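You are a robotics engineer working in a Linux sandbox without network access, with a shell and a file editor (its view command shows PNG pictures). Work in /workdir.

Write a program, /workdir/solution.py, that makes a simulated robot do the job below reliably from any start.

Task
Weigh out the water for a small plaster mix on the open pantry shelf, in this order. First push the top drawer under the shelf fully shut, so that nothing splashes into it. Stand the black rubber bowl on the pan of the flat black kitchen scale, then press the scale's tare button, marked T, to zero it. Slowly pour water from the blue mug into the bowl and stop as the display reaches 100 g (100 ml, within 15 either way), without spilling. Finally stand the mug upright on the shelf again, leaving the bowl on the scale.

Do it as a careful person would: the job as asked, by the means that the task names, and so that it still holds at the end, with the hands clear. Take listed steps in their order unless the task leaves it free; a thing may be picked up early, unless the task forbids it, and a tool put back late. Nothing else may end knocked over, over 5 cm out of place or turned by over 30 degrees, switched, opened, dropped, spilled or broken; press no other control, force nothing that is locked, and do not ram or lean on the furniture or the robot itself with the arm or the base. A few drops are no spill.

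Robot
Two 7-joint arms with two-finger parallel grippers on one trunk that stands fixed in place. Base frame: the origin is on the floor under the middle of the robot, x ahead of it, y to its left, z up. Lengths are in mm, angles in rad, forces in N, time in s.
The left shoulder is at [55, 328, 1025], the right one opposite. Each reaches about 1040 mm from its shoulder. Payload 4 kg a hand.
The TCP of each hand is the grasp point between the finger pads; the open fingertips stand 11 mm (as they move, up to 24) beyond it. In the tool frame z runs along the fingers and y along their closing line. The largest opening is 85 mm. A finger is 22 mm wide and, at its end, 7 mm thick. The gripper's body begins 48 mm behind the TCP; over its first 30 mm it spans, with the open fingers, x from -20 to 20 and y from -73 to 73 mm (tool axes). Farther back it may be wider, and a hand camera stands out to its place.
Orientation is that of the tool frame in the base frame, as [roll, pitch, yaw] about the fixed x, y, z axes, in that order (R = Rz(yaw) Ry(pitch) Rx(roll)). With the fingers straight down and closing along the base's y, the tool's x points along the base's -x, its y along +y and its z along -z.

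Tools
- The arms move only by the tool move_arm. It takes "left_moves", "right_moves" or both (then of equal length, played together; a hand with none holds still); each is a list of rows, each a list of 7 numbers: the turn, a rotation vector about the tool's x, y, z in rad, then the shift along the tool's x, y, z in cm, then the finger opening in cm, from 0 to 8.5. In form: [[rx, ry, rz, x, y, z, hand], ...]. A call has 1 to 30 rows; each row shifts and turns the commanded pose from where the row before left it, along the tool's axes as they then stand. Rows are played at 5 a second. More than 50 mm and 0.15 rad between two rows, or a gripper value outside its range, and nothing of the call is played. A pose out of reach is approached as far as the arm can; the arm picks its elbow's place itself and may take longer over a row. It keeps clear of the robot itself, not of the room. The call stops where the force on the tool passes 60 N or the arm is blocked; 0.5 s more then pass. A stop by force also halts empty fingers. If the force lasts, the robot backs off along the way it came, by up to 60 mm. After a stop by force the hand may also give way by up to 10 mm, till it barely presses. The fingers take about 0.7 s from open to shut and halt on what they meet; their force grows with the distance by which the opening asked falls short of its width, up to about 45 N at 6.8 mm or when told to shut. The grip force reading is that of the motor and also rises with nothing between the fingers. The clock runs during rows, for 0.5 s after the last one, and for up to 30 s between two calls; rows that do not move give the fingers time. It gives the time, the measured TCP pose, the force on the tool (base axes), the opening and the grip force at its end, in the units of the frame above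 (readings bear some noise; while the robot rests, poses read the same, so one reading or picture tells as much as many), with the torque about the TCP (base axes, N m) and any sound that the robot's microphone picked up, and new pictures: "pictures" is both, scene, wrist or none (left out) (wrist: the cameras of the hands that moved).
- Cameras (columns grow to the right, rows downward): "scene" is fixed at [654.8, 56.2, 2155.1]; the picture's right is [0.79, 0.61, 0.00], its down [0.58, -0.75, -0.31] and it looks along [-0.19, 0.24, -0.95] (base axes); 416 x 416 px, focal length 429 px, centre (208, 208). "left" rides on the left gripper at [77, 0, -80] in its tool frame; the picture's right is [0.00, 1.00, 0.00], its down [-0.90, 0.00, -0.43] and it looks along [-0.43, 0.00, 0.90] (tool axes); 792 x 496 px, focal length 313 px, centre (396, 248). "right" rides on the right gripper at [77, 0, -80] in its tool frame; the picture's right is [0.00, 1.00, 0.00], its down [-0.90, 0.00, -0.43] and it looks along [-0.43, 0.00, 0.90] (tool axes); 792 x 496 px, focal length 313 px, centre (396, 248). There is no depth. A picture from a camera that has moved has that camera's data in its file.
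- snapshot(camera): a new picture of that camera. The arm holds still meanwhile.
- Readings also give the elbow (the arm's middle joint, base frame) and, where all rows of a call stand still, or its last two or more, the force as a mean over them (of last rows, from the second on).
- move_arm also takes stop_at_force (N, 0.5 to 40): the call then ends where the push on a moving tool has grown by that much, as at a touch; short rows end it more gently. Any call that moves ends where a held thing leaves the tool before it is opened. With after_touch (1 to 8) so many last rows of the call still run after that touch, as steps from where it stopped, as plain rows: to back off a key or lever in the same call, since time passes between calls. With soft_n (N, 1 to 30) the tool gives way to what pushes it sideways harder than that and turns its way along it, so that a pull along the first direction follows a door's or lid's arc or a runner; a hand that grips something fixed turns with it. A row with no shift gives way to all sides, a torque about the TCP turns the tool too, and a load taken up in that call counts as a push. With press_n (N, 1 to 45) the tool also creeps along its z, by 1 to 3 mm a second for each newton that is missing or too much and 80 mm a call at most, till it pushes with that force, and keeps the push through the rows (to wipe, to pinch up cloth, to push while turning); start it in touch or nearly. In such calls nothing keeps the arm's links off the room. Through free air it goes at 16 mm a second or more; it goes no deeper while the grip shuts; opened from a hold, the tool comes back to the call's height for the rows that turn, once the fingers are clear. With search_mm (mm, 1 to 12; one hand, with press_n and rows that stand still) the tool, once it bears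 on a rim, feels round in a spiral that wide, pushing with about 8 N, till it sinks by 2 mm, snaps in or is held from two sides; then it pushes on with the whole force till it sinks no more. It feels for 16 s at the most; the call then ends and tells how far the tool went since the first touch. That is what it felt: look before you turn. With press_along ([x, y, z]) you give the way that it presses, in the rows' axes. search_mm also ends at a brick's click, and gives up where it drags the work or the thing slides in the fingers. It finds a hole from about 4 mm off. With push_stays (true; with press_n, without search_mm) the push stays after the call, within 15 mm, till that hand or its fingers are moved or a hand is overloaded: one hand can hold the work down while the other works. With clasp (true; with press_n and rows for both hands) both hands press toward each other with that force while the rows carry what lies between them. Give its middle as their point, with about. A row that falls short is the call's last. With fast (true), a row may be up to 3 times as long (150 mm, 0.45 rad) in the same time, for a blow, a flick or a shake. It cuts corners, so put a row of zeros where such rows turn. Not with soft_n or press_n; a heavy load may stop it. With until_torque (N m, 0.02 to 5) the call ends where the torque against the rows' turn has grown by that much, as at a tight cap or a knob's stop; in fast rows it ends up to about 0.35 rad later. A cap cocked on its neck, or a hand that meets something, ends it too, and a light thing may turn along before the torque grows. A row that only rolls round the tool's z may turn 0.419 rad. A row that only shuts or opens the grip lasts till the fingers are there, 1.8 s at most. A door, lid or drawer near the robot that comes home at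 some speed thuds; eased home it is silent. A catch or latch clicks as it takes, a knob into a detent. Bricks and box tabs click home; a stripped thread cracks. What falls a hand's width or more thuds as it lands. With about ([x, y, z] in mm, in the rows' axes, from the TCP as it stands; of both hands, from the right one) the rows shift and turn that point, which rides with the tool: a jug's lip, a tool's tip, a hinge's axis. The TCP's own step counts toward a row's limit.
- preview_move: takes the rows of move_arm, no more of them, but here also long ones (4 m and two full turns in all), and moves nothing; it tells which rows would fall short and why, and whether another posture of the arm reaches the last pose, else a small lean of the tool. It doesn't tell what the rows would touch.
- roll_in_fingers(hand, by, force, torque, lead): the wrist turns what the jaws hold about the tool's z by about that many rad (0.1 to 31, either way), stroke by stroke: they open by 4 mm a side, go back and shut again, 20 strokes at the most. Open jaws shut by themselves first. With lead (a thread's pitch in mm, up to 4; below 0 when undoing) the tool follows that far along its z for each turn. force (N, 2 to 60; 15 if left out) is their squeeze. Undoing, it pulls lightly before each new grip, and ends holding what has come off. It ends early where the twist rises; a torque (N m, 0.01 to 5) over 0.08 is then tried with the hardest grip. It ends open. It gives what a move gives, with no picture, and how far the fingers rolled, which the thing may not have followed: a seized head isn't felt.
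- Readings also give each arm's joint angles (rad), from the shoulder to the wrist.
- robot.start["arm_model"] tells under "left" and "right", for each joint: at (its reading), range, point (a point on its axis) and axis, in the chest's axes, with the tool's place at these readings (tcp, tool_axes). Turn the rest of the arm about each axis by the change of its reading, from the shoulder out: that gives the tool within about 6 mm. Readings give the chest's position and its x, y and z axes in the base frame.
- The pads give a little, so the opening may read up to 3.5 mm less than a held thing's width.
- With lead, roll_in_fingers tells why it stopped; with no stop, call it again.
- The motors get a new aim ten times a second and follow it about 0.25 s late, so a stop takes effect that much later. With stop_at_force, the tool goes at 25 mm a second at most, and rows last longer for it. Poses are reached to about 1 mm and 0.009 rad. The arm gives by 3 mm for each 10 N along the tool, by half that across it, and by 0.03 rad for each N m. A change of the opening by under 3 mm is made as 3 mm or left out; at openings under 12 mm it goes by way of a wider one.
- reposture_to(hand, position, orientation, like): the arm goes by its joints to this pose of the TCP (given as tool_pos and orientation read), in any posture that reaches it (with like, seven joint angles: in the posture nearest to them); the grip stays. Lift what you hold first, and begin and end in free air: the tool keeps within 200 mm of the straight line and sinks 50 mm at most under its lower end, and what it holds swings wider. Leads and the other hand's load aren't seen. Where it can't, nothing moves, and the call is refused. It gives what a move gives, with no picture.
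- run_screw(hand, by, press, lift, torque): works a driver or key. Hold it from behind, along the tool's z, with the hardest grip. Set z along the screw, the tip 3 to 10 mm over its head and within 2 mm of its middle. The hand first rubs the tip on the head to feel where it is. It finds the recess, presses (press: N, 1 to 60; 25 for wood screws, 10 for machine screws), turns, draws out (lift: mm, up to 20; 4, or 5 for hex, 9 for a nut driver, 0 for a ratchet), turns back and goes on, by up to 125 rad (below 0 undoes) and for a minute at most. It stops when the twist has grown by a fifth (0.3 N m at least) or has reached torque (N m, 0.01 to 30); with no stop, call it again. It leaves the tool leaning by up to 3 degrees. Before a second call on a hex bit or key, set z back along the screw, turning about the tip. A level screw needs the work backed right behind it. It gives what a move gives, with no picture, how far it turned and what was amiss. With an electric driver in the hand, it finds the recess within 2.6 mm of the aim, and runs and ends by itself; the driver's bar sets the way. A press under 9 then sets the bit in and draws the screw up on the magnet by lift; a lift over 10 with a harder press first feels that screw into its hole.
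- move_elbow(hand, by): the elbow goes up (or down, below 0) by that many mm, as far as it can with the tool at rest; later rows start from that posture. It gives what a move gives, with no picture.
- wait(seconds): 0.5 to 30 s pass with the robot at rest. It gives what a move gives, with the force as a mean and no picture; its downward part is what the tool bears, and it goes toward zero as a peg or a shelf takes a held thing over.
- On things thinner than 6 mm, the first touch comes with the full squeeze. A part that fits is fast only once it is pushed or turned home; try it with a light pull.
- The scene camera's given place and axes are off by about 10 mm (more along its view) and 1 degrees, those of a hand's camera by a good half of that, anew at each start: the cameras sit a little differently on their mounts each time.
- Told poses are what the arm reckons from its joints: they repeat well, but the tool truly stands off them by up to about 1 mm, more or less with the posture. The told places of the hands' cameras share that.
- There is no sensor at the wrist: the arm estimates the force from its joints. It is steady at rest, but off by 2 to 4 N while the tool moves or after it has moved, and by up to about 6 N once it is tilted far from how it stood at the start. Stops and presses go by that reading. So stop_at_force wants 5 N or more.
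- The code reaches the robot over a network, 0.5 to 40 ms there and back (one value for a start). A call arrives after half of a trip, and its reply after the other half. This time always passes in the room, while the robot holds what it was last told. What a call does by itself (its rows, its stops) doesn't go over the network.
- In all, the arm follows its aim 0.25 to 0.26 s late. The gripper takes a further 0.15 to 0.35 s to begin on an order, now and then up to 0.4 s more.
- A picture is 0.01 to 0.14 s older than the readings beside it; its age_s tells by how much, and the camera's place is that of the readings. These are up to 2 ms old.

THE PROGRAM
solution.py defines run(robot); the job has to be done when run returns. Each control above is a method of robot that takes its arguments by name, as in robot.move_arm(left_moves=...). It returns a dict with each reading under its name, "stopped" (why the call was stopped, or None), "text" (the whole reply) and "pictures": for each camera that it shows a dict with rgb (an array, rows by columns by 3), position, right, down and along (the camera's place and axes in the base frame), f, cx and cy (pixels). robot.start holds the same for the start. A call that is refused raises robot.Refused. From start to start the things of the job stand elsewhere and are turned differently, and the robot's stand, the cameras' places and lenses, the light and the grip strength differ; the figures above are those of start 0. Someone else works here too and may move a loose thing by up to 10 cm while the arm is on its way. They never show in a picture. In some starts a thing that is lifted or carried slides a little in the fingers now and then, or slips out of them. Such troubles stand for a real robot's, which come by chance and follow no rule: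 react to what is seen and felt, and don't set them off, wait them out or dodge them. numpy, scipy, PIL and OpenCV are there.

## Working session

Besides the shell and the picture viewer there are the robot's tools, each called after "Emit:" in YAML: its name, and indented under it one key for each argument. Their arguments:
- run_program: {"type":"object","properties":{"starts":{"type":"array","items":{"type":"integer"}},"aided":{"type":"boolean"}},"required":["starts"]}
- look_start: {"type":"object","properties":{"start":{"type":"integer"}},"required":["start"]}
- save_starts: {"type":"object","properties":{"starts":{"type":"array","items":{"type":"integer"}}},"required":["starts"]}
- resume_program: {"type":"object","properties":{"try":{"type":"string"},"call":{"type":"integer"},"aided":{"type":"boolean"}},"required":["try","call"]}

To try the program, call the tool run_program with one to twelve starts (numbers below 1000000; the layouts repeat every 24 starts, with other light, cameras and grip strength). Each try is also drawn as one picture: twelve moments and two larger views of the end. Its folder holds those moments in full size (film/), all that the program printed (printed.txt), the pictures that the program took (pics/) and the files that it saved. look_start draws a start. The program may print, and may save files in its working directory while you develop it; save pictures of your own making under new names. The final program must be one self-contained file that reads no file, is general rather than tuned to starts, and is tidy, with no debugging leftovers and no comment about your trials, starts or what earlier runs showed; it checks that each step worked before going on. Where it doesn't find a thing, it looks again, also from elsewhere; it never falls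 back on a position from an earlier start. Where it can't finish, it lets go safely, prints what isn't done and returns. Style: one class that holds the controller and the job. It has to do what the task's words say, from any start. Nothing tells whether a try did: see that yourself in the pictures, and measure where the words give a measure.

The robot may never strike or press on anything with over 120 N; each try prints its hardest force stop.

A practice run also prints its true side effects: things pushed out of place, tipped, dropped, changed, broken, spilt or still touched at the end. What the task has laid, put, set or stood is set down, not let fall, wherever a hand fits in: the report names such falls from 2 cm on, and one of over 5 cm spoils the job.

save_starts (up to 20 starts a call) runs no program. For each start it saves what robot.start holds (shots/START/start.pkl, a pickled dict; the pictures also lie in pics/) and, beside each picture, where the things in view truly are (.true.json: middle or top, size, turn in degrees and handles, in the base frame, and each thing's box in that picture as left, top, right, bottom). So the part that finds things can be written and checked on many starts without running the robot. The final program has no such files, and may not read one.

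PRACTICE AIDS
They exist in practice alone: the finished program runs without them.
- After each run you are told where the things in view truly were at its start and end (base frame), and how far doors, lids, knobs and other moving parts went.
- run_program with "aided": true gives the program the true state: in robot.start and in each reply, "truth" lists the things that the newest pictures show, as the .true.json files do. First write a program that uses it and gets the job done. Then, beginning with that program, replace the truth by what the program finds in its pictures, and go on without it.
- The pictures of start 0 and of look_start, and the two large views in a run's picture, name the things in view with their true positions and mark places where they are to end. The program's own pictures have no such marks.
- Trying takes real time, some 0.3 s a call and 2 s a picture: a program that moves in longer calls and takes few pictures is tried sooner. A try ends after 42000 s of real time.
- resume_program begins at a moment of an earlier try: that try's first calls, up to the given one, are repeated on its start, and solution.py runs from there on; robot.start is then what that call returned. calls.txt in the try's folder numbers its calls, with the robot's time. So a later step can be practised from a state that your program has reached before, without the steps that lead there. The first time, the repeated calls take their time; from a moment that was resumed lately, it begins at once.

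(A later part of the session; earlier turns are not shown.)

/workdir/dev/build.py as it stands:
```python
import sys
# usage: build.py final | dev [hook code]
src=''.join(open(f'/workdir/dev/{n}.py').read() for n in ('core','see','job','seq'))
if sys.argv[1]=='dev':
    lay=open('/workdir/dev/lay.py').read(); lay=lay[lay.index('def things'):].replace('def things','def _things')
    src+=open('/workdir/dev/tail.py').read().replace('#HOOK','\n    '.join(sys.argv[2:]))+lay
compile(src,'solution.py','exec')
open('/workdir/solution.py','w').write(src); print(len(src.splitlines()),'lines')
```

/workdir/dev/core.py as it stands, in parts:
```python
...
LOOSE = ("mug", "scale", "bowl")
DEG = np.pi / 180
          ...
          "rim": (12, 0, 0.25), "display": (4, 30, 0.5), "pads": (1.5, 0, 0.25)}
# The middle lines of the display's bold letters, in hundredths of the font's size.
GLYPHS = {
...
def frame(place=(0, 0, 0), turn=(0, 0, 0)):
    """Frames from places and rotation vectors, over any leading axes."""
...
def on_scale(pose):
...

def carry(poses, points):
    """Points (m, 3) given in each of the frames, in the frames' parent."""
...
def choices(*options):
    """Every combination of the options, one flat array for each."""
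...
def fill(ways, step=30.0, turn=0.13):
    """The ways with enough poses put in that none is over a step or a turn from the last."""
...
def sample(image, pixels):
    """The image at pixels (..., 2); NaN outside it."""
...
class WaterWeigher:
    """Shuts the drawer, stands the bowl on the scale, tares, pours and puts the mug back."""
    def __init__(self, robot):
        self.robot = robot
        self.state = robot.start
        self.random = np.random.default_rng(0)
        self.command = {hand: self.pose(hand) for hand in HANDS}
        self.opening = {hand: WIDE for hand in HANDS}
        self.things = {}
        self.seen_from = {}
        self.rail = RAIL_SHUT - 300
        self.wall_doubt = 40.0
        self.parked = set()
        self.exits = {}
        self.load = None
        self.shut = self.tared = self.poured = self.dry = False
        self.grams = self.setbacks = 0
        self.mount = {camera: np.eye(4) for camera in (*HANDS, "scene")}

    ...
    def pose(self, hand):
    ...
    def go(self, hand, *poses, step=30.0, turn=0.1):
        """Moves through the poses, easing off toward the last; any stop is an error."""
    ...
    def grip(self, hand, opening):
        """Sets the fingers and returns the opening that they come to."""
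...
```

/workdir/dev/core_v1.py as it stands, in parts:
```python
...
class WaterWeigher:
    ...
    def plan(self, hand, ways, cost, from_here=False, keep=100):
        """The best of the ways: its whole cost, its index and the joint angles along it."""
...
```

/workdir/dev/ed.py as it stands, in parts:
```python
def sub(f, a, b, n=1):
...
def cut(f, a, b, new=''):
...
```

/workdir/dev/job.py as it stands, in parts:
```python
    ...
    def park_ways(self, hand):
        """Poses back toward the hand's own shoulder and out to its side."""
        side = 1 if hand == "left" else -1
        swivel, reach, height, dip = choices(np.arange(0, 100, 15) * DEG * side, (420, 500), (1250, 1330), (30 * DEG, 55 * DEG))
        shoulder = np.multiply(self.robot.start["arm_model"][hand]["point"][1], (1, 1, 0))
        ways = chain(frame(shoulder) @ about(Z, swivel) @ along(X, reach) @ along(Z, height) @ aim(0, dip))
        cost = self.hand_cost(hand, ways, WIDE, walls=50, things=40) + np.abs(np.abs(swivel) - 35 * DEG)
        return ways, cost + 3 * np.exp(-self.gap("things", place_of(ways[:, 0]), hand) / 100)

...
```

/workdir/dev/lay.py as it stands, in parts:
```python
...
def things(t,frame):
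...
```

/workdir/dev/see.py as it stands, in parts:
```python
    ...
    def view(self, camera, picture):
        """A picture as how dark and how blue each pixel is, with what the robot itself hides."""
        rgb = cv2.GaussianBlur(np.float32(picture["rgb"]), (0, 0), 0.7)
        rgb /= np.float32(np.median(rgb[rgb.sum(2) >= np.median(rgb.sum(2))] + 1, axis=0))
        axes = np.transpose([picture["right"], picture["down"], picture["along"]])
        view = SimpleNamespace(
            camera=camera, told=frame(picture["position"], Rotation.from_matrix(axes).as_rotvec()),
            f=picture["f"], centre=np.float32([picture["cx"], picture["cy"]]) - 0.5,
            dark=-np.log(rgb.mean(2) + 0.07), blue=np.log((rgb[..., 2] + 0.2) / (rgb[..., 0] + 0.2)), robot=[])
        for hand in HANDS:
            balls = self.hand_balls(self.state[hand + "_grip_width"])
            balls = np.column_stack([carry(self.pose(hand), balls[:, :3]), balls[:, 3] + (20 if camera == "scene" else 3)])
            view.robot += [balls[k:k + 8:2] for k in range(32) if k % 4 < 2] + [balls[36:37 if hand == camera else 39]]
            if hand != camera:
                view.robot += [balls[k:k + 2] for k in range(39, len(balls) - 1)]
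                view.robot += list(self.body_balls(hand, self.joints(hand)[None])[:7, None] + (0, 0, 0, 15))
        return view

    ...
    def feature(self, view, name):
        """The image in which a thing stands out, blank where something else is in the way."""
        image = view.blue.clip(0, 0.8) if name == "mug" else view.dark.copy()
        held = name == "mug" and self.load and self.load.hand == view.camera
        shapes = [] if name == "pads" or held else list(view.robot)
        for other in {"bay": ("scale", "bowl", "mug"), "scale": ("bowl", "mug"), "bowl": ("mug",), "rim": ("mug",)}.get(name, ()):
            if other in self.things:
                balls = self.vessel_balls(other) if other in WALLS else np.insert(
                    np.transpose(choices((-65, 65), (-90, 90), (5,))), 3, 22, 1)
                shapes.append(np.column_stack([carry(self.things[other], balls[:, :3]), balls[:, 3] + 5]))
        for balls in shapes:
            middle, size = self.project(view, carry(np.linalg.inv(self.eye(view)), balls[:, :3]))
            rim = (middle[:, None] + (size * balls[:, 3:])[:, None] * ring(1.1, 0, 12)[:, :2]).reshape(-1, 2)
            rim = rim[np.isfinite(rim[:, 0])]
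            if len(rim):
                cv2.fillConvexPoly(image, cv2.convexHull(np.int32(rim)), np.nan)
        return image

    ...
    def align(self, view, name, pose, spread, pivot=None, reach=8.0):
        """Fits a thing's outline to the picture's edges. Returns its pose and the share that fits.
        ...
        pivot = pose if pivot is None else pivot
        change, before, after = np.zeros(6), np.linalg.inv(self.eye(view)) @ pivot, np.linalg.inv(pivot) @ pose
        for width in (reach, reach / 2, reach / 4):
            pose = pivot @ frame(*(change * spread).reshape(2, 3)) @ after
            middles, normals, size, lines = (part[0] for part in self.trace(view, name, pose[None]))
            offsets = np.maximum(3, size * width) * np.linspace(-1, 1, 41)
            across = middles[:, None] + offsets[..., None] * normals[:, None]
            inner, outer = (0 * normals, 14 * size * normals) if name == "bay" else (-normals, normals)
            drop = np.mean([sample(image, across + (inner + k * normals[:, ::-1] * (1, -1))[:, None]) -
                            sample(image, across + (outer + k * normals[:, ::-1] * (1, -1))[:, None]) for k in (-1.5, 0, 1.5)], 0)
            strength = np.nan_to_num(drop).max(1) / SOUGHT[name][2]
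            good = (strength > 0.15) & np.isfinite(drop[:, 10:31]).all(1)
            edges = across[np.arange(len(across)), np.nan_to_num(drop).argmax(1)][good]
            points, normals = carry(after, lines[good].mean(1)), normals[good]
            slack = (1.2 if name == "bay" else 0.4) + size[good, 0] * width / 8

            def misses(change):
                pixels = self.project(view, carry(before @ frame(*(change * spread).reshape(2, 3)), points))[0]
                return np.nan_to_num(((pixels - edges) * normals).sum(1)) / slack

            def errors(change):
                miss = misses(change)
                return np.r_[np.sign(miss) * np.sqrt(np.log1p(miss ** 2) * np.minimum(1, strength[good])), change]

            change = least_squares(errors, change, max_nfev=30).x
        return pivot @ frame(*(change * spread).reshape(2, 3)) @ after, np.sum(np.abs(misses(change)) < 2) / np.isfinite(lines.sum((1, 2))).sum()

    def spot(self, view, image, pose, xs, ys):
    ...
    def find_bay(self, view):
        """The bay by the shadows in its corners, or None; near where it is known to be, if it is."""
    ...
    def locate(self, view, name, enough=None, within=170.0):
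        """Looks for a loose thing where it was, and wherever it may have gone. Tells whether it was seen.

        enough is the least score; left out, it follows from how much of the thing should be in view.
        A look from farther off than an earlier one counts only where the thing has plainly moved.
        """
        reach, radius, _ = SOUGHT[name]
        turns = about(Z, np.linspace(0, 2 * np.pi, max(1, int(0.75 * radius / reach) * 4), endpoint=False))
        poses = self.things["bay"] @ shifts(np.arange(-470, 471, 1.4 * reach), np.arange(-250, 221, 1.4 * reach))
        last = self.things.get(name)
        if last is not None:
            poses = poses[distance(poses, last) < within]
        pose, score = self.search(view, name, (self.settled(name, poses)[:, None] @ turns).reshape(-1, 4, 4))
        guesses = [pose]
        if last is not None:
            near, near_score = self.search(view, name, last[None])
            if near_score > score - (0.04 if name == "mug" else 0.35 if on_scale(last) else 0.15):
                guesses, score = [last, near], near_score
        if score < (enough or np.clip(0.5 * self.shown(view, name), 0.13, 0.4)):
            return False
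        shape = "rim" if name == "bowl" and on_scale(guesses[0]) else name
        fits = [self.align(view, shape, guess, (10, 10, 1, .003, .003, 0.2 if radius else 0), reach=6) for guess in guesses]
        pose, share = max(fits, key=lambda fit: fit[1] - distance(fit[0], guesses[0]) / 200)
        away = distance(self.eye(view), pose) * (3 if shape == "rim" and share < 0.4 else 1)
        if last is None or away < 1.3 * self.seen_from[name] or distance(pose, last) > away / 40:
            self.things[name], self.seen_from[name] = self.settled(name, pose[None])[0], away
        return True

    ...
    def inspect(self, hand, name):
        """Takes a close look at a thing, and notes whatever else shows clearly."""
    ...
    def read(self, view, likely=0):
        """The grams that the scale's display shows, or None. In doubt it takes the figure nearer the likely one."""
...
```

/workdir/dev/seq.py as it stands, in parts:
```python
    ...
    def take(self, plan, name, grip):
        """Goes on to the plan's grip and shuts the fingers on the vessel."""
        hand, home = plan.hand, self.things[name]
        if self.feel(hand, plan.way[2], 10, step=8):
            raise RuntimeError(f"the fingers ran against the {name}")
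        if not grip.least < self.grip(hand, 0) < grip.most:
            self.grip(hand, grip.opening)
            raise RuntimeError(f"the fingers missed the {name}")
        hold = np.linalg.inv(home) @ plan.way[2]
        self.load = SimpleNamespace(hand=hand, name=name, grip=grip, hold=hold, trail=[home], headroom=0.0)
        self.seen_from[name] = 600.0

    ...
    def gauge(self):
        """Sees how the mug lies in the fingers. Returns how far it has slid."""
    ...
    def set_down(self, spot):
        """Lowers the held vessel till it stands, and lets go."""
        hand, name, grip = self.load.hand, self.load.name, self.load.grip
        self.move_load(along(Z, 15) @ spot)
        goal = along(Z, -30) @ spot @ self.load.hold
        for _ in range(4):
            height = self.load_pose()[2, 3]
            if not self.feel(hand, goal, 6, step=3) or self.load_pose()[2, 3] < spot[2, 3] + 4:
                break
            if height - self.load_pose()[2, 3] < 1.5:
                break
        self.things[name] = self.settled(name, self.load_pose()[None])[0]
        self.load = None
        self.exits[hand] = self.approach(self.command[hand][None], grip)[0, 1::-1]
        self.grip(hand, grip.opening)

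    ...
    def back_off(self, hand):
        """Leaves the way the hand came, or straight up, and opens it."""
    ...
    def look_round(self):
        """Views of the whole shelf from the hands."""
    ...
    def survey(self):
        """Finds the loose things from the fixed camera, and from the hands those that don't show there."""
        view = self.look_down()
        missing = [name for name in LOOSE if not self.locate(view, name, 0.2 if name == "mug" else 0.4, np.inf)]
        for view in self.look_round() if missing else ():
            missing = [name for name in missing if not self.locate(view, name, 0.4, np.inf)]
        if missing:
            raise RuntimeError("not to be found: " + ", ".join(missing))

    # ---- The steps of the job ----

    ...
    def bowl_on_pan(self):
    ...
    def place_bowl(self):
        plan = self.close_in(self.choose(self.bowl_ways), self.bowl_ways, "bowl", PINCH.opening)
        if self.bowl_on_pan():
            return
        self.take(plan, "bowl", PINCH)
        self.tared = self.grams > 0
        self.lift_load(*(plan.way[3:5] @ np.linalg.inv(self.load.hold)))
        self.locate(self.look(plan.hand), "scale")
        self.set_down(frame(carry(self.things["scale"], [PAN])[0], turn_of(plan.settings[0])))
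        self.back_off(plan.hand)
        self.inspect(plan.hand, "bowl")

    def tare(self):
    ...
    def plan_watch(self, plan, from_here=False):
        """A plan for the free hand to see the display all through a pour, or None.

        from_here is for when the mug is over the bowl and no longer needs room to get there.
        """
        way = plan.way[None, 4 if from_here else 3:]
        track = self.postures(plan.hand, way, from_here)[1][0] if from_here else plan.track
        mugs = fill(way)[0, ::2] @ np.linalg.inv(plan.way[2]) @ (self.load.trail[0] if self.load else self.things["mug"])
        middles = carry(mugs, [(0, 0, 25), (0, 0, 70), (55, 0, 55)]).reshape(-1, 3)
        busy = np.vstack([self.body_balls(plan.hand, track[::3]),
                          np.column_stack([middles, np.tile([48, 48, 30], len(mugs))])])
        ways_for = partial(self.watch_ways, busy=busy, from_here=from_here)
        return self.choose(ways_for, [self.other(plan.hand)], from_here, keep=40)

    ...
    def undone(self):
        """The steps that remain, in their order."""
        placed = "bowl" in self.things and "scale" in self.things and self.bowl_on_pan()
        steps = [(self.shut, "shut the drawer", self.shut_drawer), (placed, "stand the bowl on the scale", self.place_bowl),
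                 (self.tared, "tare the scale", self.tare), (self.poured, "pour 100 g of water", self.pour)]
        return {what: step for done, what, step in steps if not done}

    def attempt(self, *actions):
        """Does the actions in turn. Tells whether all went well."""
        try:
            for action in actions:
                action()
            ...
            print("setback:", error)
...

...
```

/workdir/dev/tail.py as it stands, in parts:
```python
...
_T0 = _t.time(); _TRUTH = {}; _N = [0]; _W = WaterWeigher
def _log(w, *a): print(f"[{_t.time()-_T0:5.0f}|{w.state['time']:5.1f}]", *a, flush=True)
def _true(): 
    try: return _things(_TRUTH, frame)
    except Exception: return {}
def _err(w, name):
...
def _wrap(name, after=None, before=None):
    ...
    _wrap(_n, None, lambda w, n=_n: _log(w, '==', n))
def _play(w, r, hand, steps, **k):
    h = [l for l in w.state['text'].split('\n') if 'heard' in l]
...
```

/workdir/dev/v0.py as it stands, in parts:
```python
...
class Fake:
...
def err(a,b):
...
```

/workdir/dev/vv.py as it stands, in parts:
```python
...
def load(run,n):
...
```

```bash
cd /workdir; sed -n 60,125p runs/013_start6/printed.txt | cut -c1-190
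```

```text
[  226|165.5]   v16 READ 0 (0.96,) 
[  236|175.7] == survey
[  238|175.7]   v17 scene mug True (0.55, 0.55) q0.51 [-208.8  155.7    0. ] err [-1.7  2.8  0. ] -0.9deg
[  239|175.7]   v17 scene scale True (0.99, 0.99) q0.75 [-7.5 43.4  0. ] err [-1.3  1.6  0. ] 0.3deg
[  239|175.7]   v17 scene bowl True (0.77, 0.69) q0.33 [-8.8 60.3 18. ] err [-0.5 -0.6  0. ]
[  239|175.7] == pour
[  240|175.7] PLAN watch_ways right 3.8 [  89.6 -146.9   76. ] veer 18 dip 46 []
[  240|175.7] PLAN pour_ways left 12.1 [-208.8  155.7   50. ] veer -12 dip 20 [60, -20]
[  253|187.5]   v18 left mug True (0.69, 0.69) q0.58 [-203.7  158.1    0. ] err [0.6 3.1 0. ] -2.1deg
[  254|187.5]   bay 0.3 err [1.8 3.3 0. ] -0.0deg
[  254|187.5] PLAN watch_ways right 3.7 [  91.8 -145.3   76. ] veer 18 dip 46 []
[  254|187.5] PLAN pour_ways left 11.9 [-203.7  158.1   50. ] veer -18 dip 20 [60, -20]
[  260|193.6]   feel left 12 False [-228.1  102.4   72.4] to go 0.9 F [-2.0, 1.6, -3.4] []
[  262|194.6]   v19 left mug True (0.72, 0.72) q0.56 [-204.1  157.1    0. ] err [0.3 2.  0. ] -2.0deg
[  262|194.6]   bay 0.24 err [1.8 3.3 0. ] -0.0deg
[  267|199.0]   feel left 10 False [-203.3  156.3   49.5] to go 1.2 F [-1.7, 1.2, -1.6] []
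[  270|200.8]   grip left 77.2 24.0
[  270|200.8] PLAN watch_ways right 3.8 [  91.8 -145.3   76. ] veer 18 dip 46 []
[  294|213.5]   v20 right scale True (0.75, 0.74) q0.51 [-2.9 44.6  0. ] err [0.8 0.9 0. ] 0.9deg
[  294|213.5]   bay 0.01 err [1.8 3.3 0. ] -0.0deg
[  294|213.5]   v20 READ 0 (0.96,) tilt 0.0
[  305|219.0]   v21 gauge 0.47 [-0.2  0.6  2.3] [ 0.9 -0.4 -0.1] w 77.2 (array([ 0.2, -0.3,  2.9]), 0, np.float64(1.1))
setback: the vessel slipped from the fingers
[  478|243.8] == survey
[  481|243.8]   v22 scene mug True (0.66, 0.36) q0.38 [-189.3  167.8    0. ] err [-3.9 15.1 31. ] -131.0deg
[  482|243.8]   v22 scene scale True (0.99, 1.0) q0.75 [-2.9 44.6  0. ] err [0.8 0.9 0. ] 0.9deg
[  482|243.8]   v22 scene bowl True (0.85, 0.7) q0.56 [28.3 60.5 18. ] err [4.  8.8 0. ]
[  482|243.8] == place_bowl
[  482|243.8] PLAN bowl_ways right 3.5 [87.4 62.2 73.2] veer -5 dip 40 []
[  523|259.0]   v23 right bowl True (0.73, 0.69) q0.62 [27.4 51.2 18. ] err [ 3.2 -0.1  0. ]
[  523|259.0]   bay 0.27 err [1.8 3.7 0. ] -0.1deg
[  523|259.0] PLAN bowl_ways right 3.5 [86.5 53.3 73.2] veer -4 dip 40 []
[  533|263.2]   feel right 12 False [ 96.   20.1 102.3] to go 0.9 F [-1.8, 1.5, 0.0] []
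[  539|264.2]   v24 right bowl True (0.74, 0.74) q0.23 [27.1 51.4 18. ] err [2.9 0.1 0. ]
[  539|264.2]   bay 0.23 err [1.8 3.7 0. ] -0.1deg
[  547|267.7]   feel right 10 False [87.1 53.7 73.7] to go 1.1 F [-2.7, 1.4, -0.2] []
[  551|269.0]   grip right 7.0 23.8
[  572|273.1]   v25 right scale True (0.16, 0.14) q0.1 [-1.5 41.1  0. ] err [ 2.3 -2.2  0. ] 1.7deg
[  583|276.0]   feel right 6 True [56.6 47.4 74.7] to go 31.5 F [-1.2, 2.1, 1.4] []
[  603|282.1]   v26 right scale True (0.68, 0.68) q0.44 [-2.2 45.2  0. ] err [1.6 1.7 0. ] 0.1deg
[  603|282.1]   v26 right bowl True (0.73, 0.73) q0.85 [ 2.2 58.  18. ] err [ 3.  -0.6  0. ]
[  603|282.1]   bay 0.27 err [1.8 3.5 0. ] -0.2deg
[  629|292.4] == survey
[  632|292.4]   v27 scene mug True (0.64, 0.64) q0.38 [-189.7  167.     0. ] err [-3.9 15.1 31. ] -131.0deg
[  632|292.4]   v27 scene scale True (0.94, 0.94) q0.72 [-2.2 45.2  0. ] err [1.6 1.7 0. ] 0.1deg
[  632|292.4]   v27 scene bowl True (0.78, 0.75) q0.33 [ 2.2 58.  18. ] err [ 3.  -0.6  0. ]
[  632|292.4] == tare
[  632|292.4] PLAN tare_ways left 1.5 [ 47.2 -52.5  37.4] veer 0 dip 35 []
[  658|303.3]   grip left 0.0 18.1
[  664|304.3]   v28 left scale True (0.16, 0.32) q0.28 [-7.4 43.1  0. ] err [-1.3  1.5  0. ] 0.1deg
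[  664|304.3]   v28 left bowl True (0.8, 0.8) q0.62 [-4.1 55.2 18. ] err [-1.  -1.4  0. ]
[  664|304.3]   bay 0.38 err [4.  5.4 0. ] -0.2deg
[  664|304.3] PLAN tare_ways left 1.6 [ 45.2 -55.8  37.4] veer 15 dip 35 []
[  680|310.5]   feel left 12 False [ 46.5 -56.8  55.3] to go 1.9 F [-1.2, -0.8, -2.4] []
[  687|311.5]   v29 left scale True (0.41, 0.4) q0.35 [-7.8 42.1  0. ] err [-1.7  0.6  0. ] 0.4deg
[  687|311.5]   v29 left bowl True (0.79, 0.8) q0.73 [-4.  54.7 18. ] err [-0.9 -1.9  0. ]
[  687|311.5]   bay 0.15 err [4.  5.4 0. ] -0.2deg
[  701|315.9]   feel left 8 True [ 46.8 -57.1  42.3] to go 7.5 F [-0.9, 1.4, -0.9] ['heard: click']
[  720|321.9]   v30 left scale True (0.62, 0.64) q0.39 [-7.6 42.2  0. ] err [-1.4  1.6  0. ] 0.5deg
[  720|321.9]   v30 left bowl True (0.79, 0.8) q1.0 [-4.  54.6 18. ] err [-0.9 -1.   0. ]
[  720|321.9]   bay 0.34 err [4.1 6.3 0. ] -0.2deg
[  720|321.9]   v30 READ 0 (0.9,) 
[  734|327.2] == survey
[  739|327.2]   v31 scene mug True (0.65, 0.64) q0.4 [-192.2  164.     0. ] err [-3.9 15.1 31. ] -131.0deg
[  739|327.2]   v31 scene scale True (0.96, 0.96) q0.74 [-7.6 42.2  0. ] err [-1.4  1.6  0. ] 0.5deg
[  740|327.2]   v31 scene bowl True (0.77, 0.75) q0.31 [-4.  54.6 18. ] err [-0.9 -1.   0. ]
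```

```bash
cd /workdir; grep -E "(left|right) mug|setback|grip " runs/013_start6/printed.txt | sed -n 6,30p | cut -c1-190
```

```text
[  262|194.6]   v19 left mug True (0.72, 0.72) q0.56 [-204.1  157.1    0. ] err [0.3 2.  0. ] -2.0deg
[  270|200.8]   grip left 77.2 24.0
setback: the vessel slipped from the fingers
[  551|269.0]   grip right 7.0 23.8
[  658|303.3]   grip left 0.0 18.1
setback: no way to the mug
setback: no way to the mug
setback: no way to the mug
setback: no way to the mug
setback: no way to the mug
setback: no way to the mug
setback: no way to the mug
setback: no way to the mug
setback: no way to the mug
setback: no way to the mug
[  811|327.2] END setbacks 11
```

```bash
cd /workdir; cat > /tmp/e2.py <<'EOF'
exec(open('/workdir/dev/ed.py').read())
sub('core.py','''        self.seen_from = {}
''','''        self.seen_from = {}
        self.missing = set(LOOSE)
''')
sub('seq.py','''        """Lowers the held vessel till it stands, and lets go."""''','''        """Lowers the held vessel till it stands, lets go, and sees that it is there."""''')
sub('seq.py','''        self.grip(hand, grip.opening)

    def put_back''','''        self.grip(hand, grip.opening)
        self.back_off(hand)
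        self.inspect(hand, name)

    def put_back''')
sub('seq.py','''        self.back_off(plan.hand)
        self.inspect(plan.hand, "bowl")
''','')
cut('seq.py','''        missing = [name for name in LOOSE if not self.locate''','''    # ---- The steps of the job''','''        self.missing = {name for name in LOOSE if not self.locate(view, name, 0.2 if name == "mug" else 0.4, np.inf)}
        for view in self.look_round() if self.missing else ():
            self.missing -= {name for name in LOOSE if name in self.missing and self.locate(view, name, 0.4, np.inf)}
        if self.missing:
            raise RuntimeError("not to be found: " + ", ".join(self.missing))

''')
cut('seq.py','''        placed = "bowl" in''','''    def attempt''','''        placed = not self.missing & {"bowl", "scale"} and self.bowl_on_pan()
        stands = not self.load and "mug" not in self.missing and not on_scale(self.things["mug"])
        steps = [(self.shut, "shut the drawer", self.shut_drawer),
                 (placed, "stand the bowl on the scale", self.place_bowl),
                 (self.tared, "tare the scale", self.tare),
                 (self.poured, "pour 100 g of water", self.pour),
                 (stands, "stand the mug on the shelf", self.shift_mug)]
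        return {what: step for done, what, step in steps if not done}

''')
sub('seq.py','''        mugs = fill(way)[0, ::2] @ np.linalg.inv(plan.way[2]) @ (self.load.trail[0] if self.load else self.things["mug"])
''','''        home = self.load.trail[0] if self.load else self.things["mug"]
        mugs = fill(way)[0, ::2] @ np.linalg.inv(plan.way[2]) @ home
''')
sub('see.py','''            balls = np.column_stack([carry(self.pose(hand), balls[:, :3]), balls[:, 3] + (20 if camera == "scene" else 3)])
''','''            doubt = 20 if camera == "scene" else 3
            balls = np.column_stack([carry(self.pose(hand), balls[:, :3]), balls[:, 3] + doubt])
''')
sub('see.py','''        for other in {"bay": ("scale", "bowl", "mug"), "scale": ("bowl", "mug"), "bowl": ("mug",), "rim": ("mug",)}.get(name, ()):
''','''        for other in HIDDEN_BY.get(name, ()):
''')
sub('core.py','''# The middle lines of the display's''','''HIDDEN_BY = {"bay": ("scale", "bowl", "mug"), "scale": ("bowl", "mug"), "bowl": ("mug",), "rim": ("mug",)}
# The middle lines of the display's''')
sub('see.py','''            drop = np.mean([sample(image, across + (inner + k * normals[:, ::-1] * (1, -1))[:, None]) -
                            sample(image, across + (outer + k * normals[:, ::-1] * (1, -1))[:, None]) for k in (-1.5, 0, 1.5)], 0)
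''','''            beside = np.multiply.outer((-1.5, 0, 1.5), normals[:, ::-1] * (1, -1))
            drop = np.mean(sample(image, across + (inner + beside)[:, :, None])
                           - sample(image, across + (outer + beside)[:, :, None]), 0)
''')
sub('see.py','''        return pivot @ frame(*(change * spread).reshape(2, 3)) @ after, np.sum(np.abs(misses(change)) < 2) / np.isfinite(lines.sum((1, 2))).sum()
''','''        share = np.sum(np.abs(misses(change)) < 2) / np.isfinite(lines.sum((1, 2))).sum()
        return pivot @ frame(*(change * spread).reshape(2, 3)) @ after, share
''')
sub('see.py','''        fits = [self.align(view, shape, guess, (10, 10, 1, .003, .003, 0.2 if radius else 0), reach=6) for guess in guesses]
''','''        spread = (10, 10, 1, .003, .003, 0.2 if radius else 0)
        fits = [self.align(view, shape, guess, spread, reach=6) for guess in guesses]
''')
sub('job.py','''        swivel, reach, height, dip = choices(np.arange(0, 100, 15) * DEG * side, (420, 500), (1250, 1330), (30 * DEG, 55 * DEG))
''','''        swivel, reach, height, dip = choices(np.arange(0, 100, 15) * DEG * side, (420, 500), (1250, 1330),
                                             (30 * DEG, 55 * DEG))
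''')
sub('tail.py','''def _log(w, *a): print(f"[{_t.time()-_T0:5.0f}|{w.state['time']:5.1f}]", *a, flush=True)''','''def _log(w, *a):
    with open('log.txt', 'a') as f: __builtins__['print'](f"[{_t.time()-_T0:5.0f}|{w.state['time']:5.1f}]", *a, file=f) if isinstance(__builtins__, dict) else __builtins__.print(f"[{_t.time()-_T0:5.0f}|{w.state['time']:5.1f}]", *a, file=f)''')
cut('tail.py','def _log(','def _true','''def _log(w, *a):
    with open('log.txt', 'a') as f: f.write(f"[{_t.time()-_T0:5.0f}|{w.state['time']:5.1f}] " + ' '.join(map(str, a)) + '\\n')
''')
sub('tail.py',"def _play(","_wrap('attempt', lambda w, r, *a: r or _log(w, 'SETBACK in', [f.__name__ for f in a]))\ndef _play(")
EOF
python3 /tmp/e2.py; awk 'length>120{print FILENAME":"FNR": "length}' dev/core.py dev/see.py dev/job.py dev/seq.py; python3 dev/build.py final; timeout 500 python3 dev/dry.py 2 10 4; cat dev/v0.py; ls dev
```

```text
1407 lines
===== 2
the display last showed 103 g
draw:r1.3 bowl:l1.5 bowl:l1.2 tare:l1.0 tare:l0.9 pour:l7.5 pour:l7.0 watc:r3.9@280 carr:l6.1 | setbacks 0 calls 126 t 240 wall 21 robot 83 cpu 8 
===== 10
the display last showed 100 g
draw:r1.3 bowl:l2.8 bowl:l2.5 tare:l1.3 tare:l1.0 pour:NONE mug_:l7.2 mug_:l7.3 pour:l12.1 pour:l11.4 watc:r4.1@280 carr:l6.9 | setbacks 0 calls 160 t 302 wall 22 robot 72 cpu 7 
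===== 4
the display last showed 101 g
draw:r1.0 bowl:r2.0 bowl:r1.7 tare:r1.0 tare:r0.9 pour:r12.9 pour:r12.7 watc:l9.8@430 carr:r5.4 watc2:l4.7@230 | setbacks 0 calls 135 t 260 wall 45 robot 53 cpu 7 
import sys,time,pickle,json; sys.path.insert(0,'/workdir/dev')
import lay
from mont import mont
exec(''.join(open(f'/workdir/dev/{n}.py').read() for n in ('core','see','job','seq')))
np.set_printoptions(precision=1, suppress=True, linewidth=200)
class Fake:
    def __init__(s,i): s.start=pickle.load(open(f'/workdir/shots/{i}/start.pkl','rb'))
def draw(w,view,rgb,items,z=2,mask=None):
    im=np.array(rgb)
    if mask: im=np.where(np.isnan(w.feature(view,mask))[...,None],im*0.6+(60,0,0),im).astype(np.uint8)
    im=cv2.resize(im,None,fx=z,fy=z,interpolation=cv2.INTER_CUBIC)
    for name,pose in items:
        m,n,s,_=w.trace(view,name,pose[None])
        for p,q in zip(m[0],n[0]):
            if np.isfinite(p).all() and np.isfinite(q).all() and np.abs(p).max()<5000:
                p=(p+.5)*z-.5; cv2.line(im,tuple(np.int32(p*16)),tuple(np.int32((p+q*4)*16)),(255,255,0),1,cv2.LINE_AA,4)
    return im
def err(a,b):
    d=np.linalg.inv(a)@b; return np.r_[d[:3,3],np.degrees(turn_of(d))]
def oldpic(f):
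    j=json.load(open(f[:-4]+'.json')); j['rgb']=cv2.imread(f)[...,::-1].copy(); return j
def oldview(w,f,width=85.2):
    p=oldpic(f); cam=f.split('_')[-1][:-4]; w.state=dict(w.state)
    if cam!='scene':
        axes=np.transpose([p['right'],p['down'],p['along']]); T=frame(p['position'],Rotation.from_matrix(axes).as_rotvec())@np.linalg.inv(CAMERA)
        w.state[cam+'_tool_pos']=T[:3,3]; w.state[cam+'_orientation']=Rotation.from_matrix(T[:3,:3]).as_euler('xyz'); w.state[cam+'_grip_width']=width
    v=w.view(cam,p)
    if cam!='scene': v.robot=[b for b in v.robot if len(b)>1]
    return v,p['rgb']
def pads(w,v):
    hand=v.camera; tool=v.told@np.linalg.inv(CAMERA); w.mount[hand]=np.eye(4)
    P=v.told@frame(np.column_stack(choices(np.arange(-12,13,1.5),np.arange(-12,13,1.5),np.arange(-20,21,2.5))))@np.linalg.inv(CAMERA)
    p,s=w.search(v,'pads',P)
    p,q=w.align(v,'pads',p,(4,4,6,.005,.005,.005),pivot=p@CAMERA,reach=1.6)
    w.mount[hand]=np.linalg.inv(v.told)@tool@np.linalg.inv(p)@v.told
    return s,q,tool
act0.py
b1.py
b2.py
b3.py
bench.py
build.py
c1.py
core.py
core_v1.py
core_v2.py
core_v3.py
disp.pkl
dry.py
dryall.sh
e1.py
e2.py
e3.py
e4.py
ed.py
exp1.py
g1.py
g2.py
g3.py
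g4.py
g5.py
g6.py
g7.py
g8.py
g9.py
hook1.py
job.py
job_v1.py
job_v2.py
job_v3.py
lay.py
m.png
m2.png
m5.pkl
mkexp.sh
mont.py
off1.py
off2.py
pm.py
s1.py
scenes0.png
scenes12.png
see.py
see_v1.py
see_v2.py
see_v3.py
seq.py
seq_v2.py
seq_v3.py
summ.py
tail.py
v0.py
v1.py
v10.py
v11.py
v12.py
v2.py
v3.py
v4.py
v5.py
v6.py
v7.py
v8.py
v9.py
vexp.py
vis.py
vv.py
w1.py
w2.py
w3.py
w4.py
w5.py
x0.py
x1.py
xlib.py
```

```bash
cd /workdir; cat dev/vv.py; cat > dev/t1.py <<'EOF'
exec(open('/workdir/dev/v0.py').read())
import glob
def load(f):
    d=pickle.load(open(f,'rb')); r=Fake(0); r.start['arm_model']=d['model']; w=WaterWeigher(r); w.state=d['state']; w.things=dict(d['things']); w.mount=d['mount']; w.rail=d['rail']
    w.load=d['load'] and SimpleNamespace(**d['load']); w.seen_from={n:600. for n in LOOSE}
    p=dict(d['picture']); p['rgb']=cv2.imdecode(p['rgb'],1); return w,w.view(d['camera'],p),d
for f in sorted(glob.glob('/workdir/runs/023_start25/view*.pkl'))[3:34]:
    w,v,d=load(f)
    if w.load and w.load.name=='mug' and w.load.hand==v.camera:
        w.look=lambda *a,**k: v; print(f[-7:-4],'gauge',round(w.gauge(),1))
    elif 'bay' in w.things:
        t=time.time(); b=w.find_bay(v) if v.camera=='scene' else None
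        print(f[-7:-4],v.camera,None if b is None else err(w.things['bay'],b),[(n,w.locate(v,n,0.4,np.inf if n not in w.things else 170)) for n in LOOSE],{k:round(float(x)) for k,x in w.seen_from.items()},round(time.time()-t,1))
EOF
python3 dev/t1.py
```

```text
exec(open('/workdir/dev/v0.py').read())
import glob
from PIL import Image, ImageDraw
class F2:
    def __init__(s,d): s.start=dict(d['state']); s.start['arm_model']=d['model']
def load(run,n):
    f=f'/workdir/runs/{run}/view{n:03d}.pkl'; return loadf(f)
def loadf(f):
    d=pickle.load(open(f,'rb')); p=d['picture']; p['rgb']=cv2.imdecode(p['rgb'],1)
    w=WaterWeigher(F2(d)); w.things=dict(d['things']); w.mount=dict(d['mount']); w.rail=d['rail']; w.wall_doubt=0
    if d['load']: w.load=SimpleNamespace(**d['load'])
    v=w.view(d['camera'],p); v.rgb=p['rgb']; v.T=lay.things(d['truth'],frame); v.truth=d['truth']; v.f_=f
    return w,v
def bright(rgb,g=0.55): return (255*(rgb/255.)**g).astype(np.uint8)
def label(im,t):
    im=Image.fromarray(im); ImageDraw.Draw(im).text((4,4),t,fill=(255,255,0)); return im
if __name__=='__main__' and len(sys.argv)>3 and sys.argv[0].endswith('vv.py'):
    ims=[]; cols=int(sys.argv[1]); sc=float(sys.argv[2]); mask=None
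    for a in sys.argv[3:]:
        if a[0]=='-': mask=a[1:]; continue
        run,ns=a.split(':')
        for n in ns.split(','):
            w,v=load(run,int(n))
            ims.append(label(draw(w,v,bright(v.rgb,.7),[(k,p) for k,p in v.T.items() if k!='bay'] if mask else [],1,mask),f'{run}:{n}'))
    mont(ims,cols,sc,'/workdir/dev/m.png')
004 left None [('mug', True), ('scale', True), ('bowl', True)] {'mug': 488, 'scale': 547, 'bowl': 631} 1.1
005 right None [('mug', True), ('scale', True), ('bowl', True)] {'mug': 564, 'scale': 540, 'bowl': 551} 1.1
006 scene [  1.6 -30.6 -14.6  -0.    0.1   0.7] [('mug', True), ('scale', True), ('bowl', True)] {'mug': 1124, 'scale': 1094, 'bowl': 1128} 1.1
007 scene [ 0.6  0.6 -1.3 -0.1  0.2  0.1] [('mug', True), ('scale', True), ('bowl', True)] {'mug': 1138, 'scale': 1109, 'bowl': 1143} 1.1
008 scene [ 0.2  0.5 -1.1 -0.1  0.1  0. ] [('mug', True), ('scale', True), ('bowl', True)] {'mug': 600, 'scale': 600, 'bowl': 600} 0.4
009 left None [('mug', False), ('scale', True), ('bowl', True)] {'mug': 600, 'scale': 345, 'bowl': 286} 0.4
010 left None [('mug', False), ('scale', False), ('bowl', True)] {'mug': 600, 'scale': 600, 'bowl': 211} 0.3
011 scene [ 1.7  3.  -1.  -0.   0.1  0. ] [('mug', True), ('scale', True), ('bowl', True)] {'mug': 600, 'scale': 600, 'bowl': 600} 0.5
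012 left None [('mug', False), ('scale', True), ('bowl', True)] {'mug': 600, 'scale': 347, 'bowl': 291} 0.4
013 left None [('mug', False), ('scale', False), ('bowl', True)] {'mug': 600, 'scale': 600, 'bowl': 212} 0.3
014 left None [('mug', False), ('scale', False), ('bowl', True)] {'mug': 600, 'scale': 600, 'bowl': 542} 0.3
015 left None [('mug', False), ('scale', False), ('bowl', True)] {'mug': 600, 'scale': 600, 'bowl': 274} 0.3
016 scene [-0.2  6.3 -0.9 -0.  -0.  -0. ] [('mug', True), ('scale', True), ('bowl', True)] {'mug': 600, 'scale': 600, 'bowl': 600} 0.5
017 right None [('mug', False), ('scale', True), ('bowl', True)] {'mug': 600, 'scale': 302, 'bowl': 293} 0.4
018 right None [('mug', False), ('scale', True), ('bowl', True)] {'mug': 600, 'scale': 217, 'bowl': 212} 0.4
019 right None [('mug', False), ('scale', True), ('bowl', True)] {'mug': 600, 'scale': 305, 'bowl': 296} 0.4
020 scene [ 0.5  6.3 -1.1 -0.   0.1  0. ] [('mug', True), ('scale', True), ('bowl', True)] {'mug': 600, 'scale': 600, 'bowl': 600} 0.5
021 left None [('mug', True), ('scale', True), ('bowl', True)] {'mug': 314, 'scale': 485, 'bowl': 495} 0.4
022 left None [('mug', True), ('scale', True), ('bowl', True)] {'mug': 201, 'scale': 454, 'bowl': 472} 0.4
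023 right None [('mug', True), ('scale', True), ('bowl', True)] {'mug': 535, 'scale': 348, 'bowl': 348} 0.5
024 gauge 2.4
025 gauge 0.8
026 gauge 0.2
027 gauge 1.0
028 right None [('mug', True), ('scale', True), ('bowl', False)] {'mug': 316, 'scale': 348, 'bowl': 600} 0.4
029 gauge 0.8
030 right None [('mug', False), ('scale', True), ('bowl', True)] {'mug': 600, 'scale': 348, 'bowl': 350} 0.5
031 gauge 0.7
032 right None [('mug', False), ('scale', True), ('bowl', True)] {'mug': 600, 'scale': 348, 'bowl': 349} 0.4
033 gauge 0.7
034 right None [('mug', False), ('scale', True), ('bowl', True)] {'mug': 600, 'scale': 348, 'bowl': 349} 0.4
```

```bash
cd /workdir; python3 dev/build.py dev
```

```text
1505 lines
```

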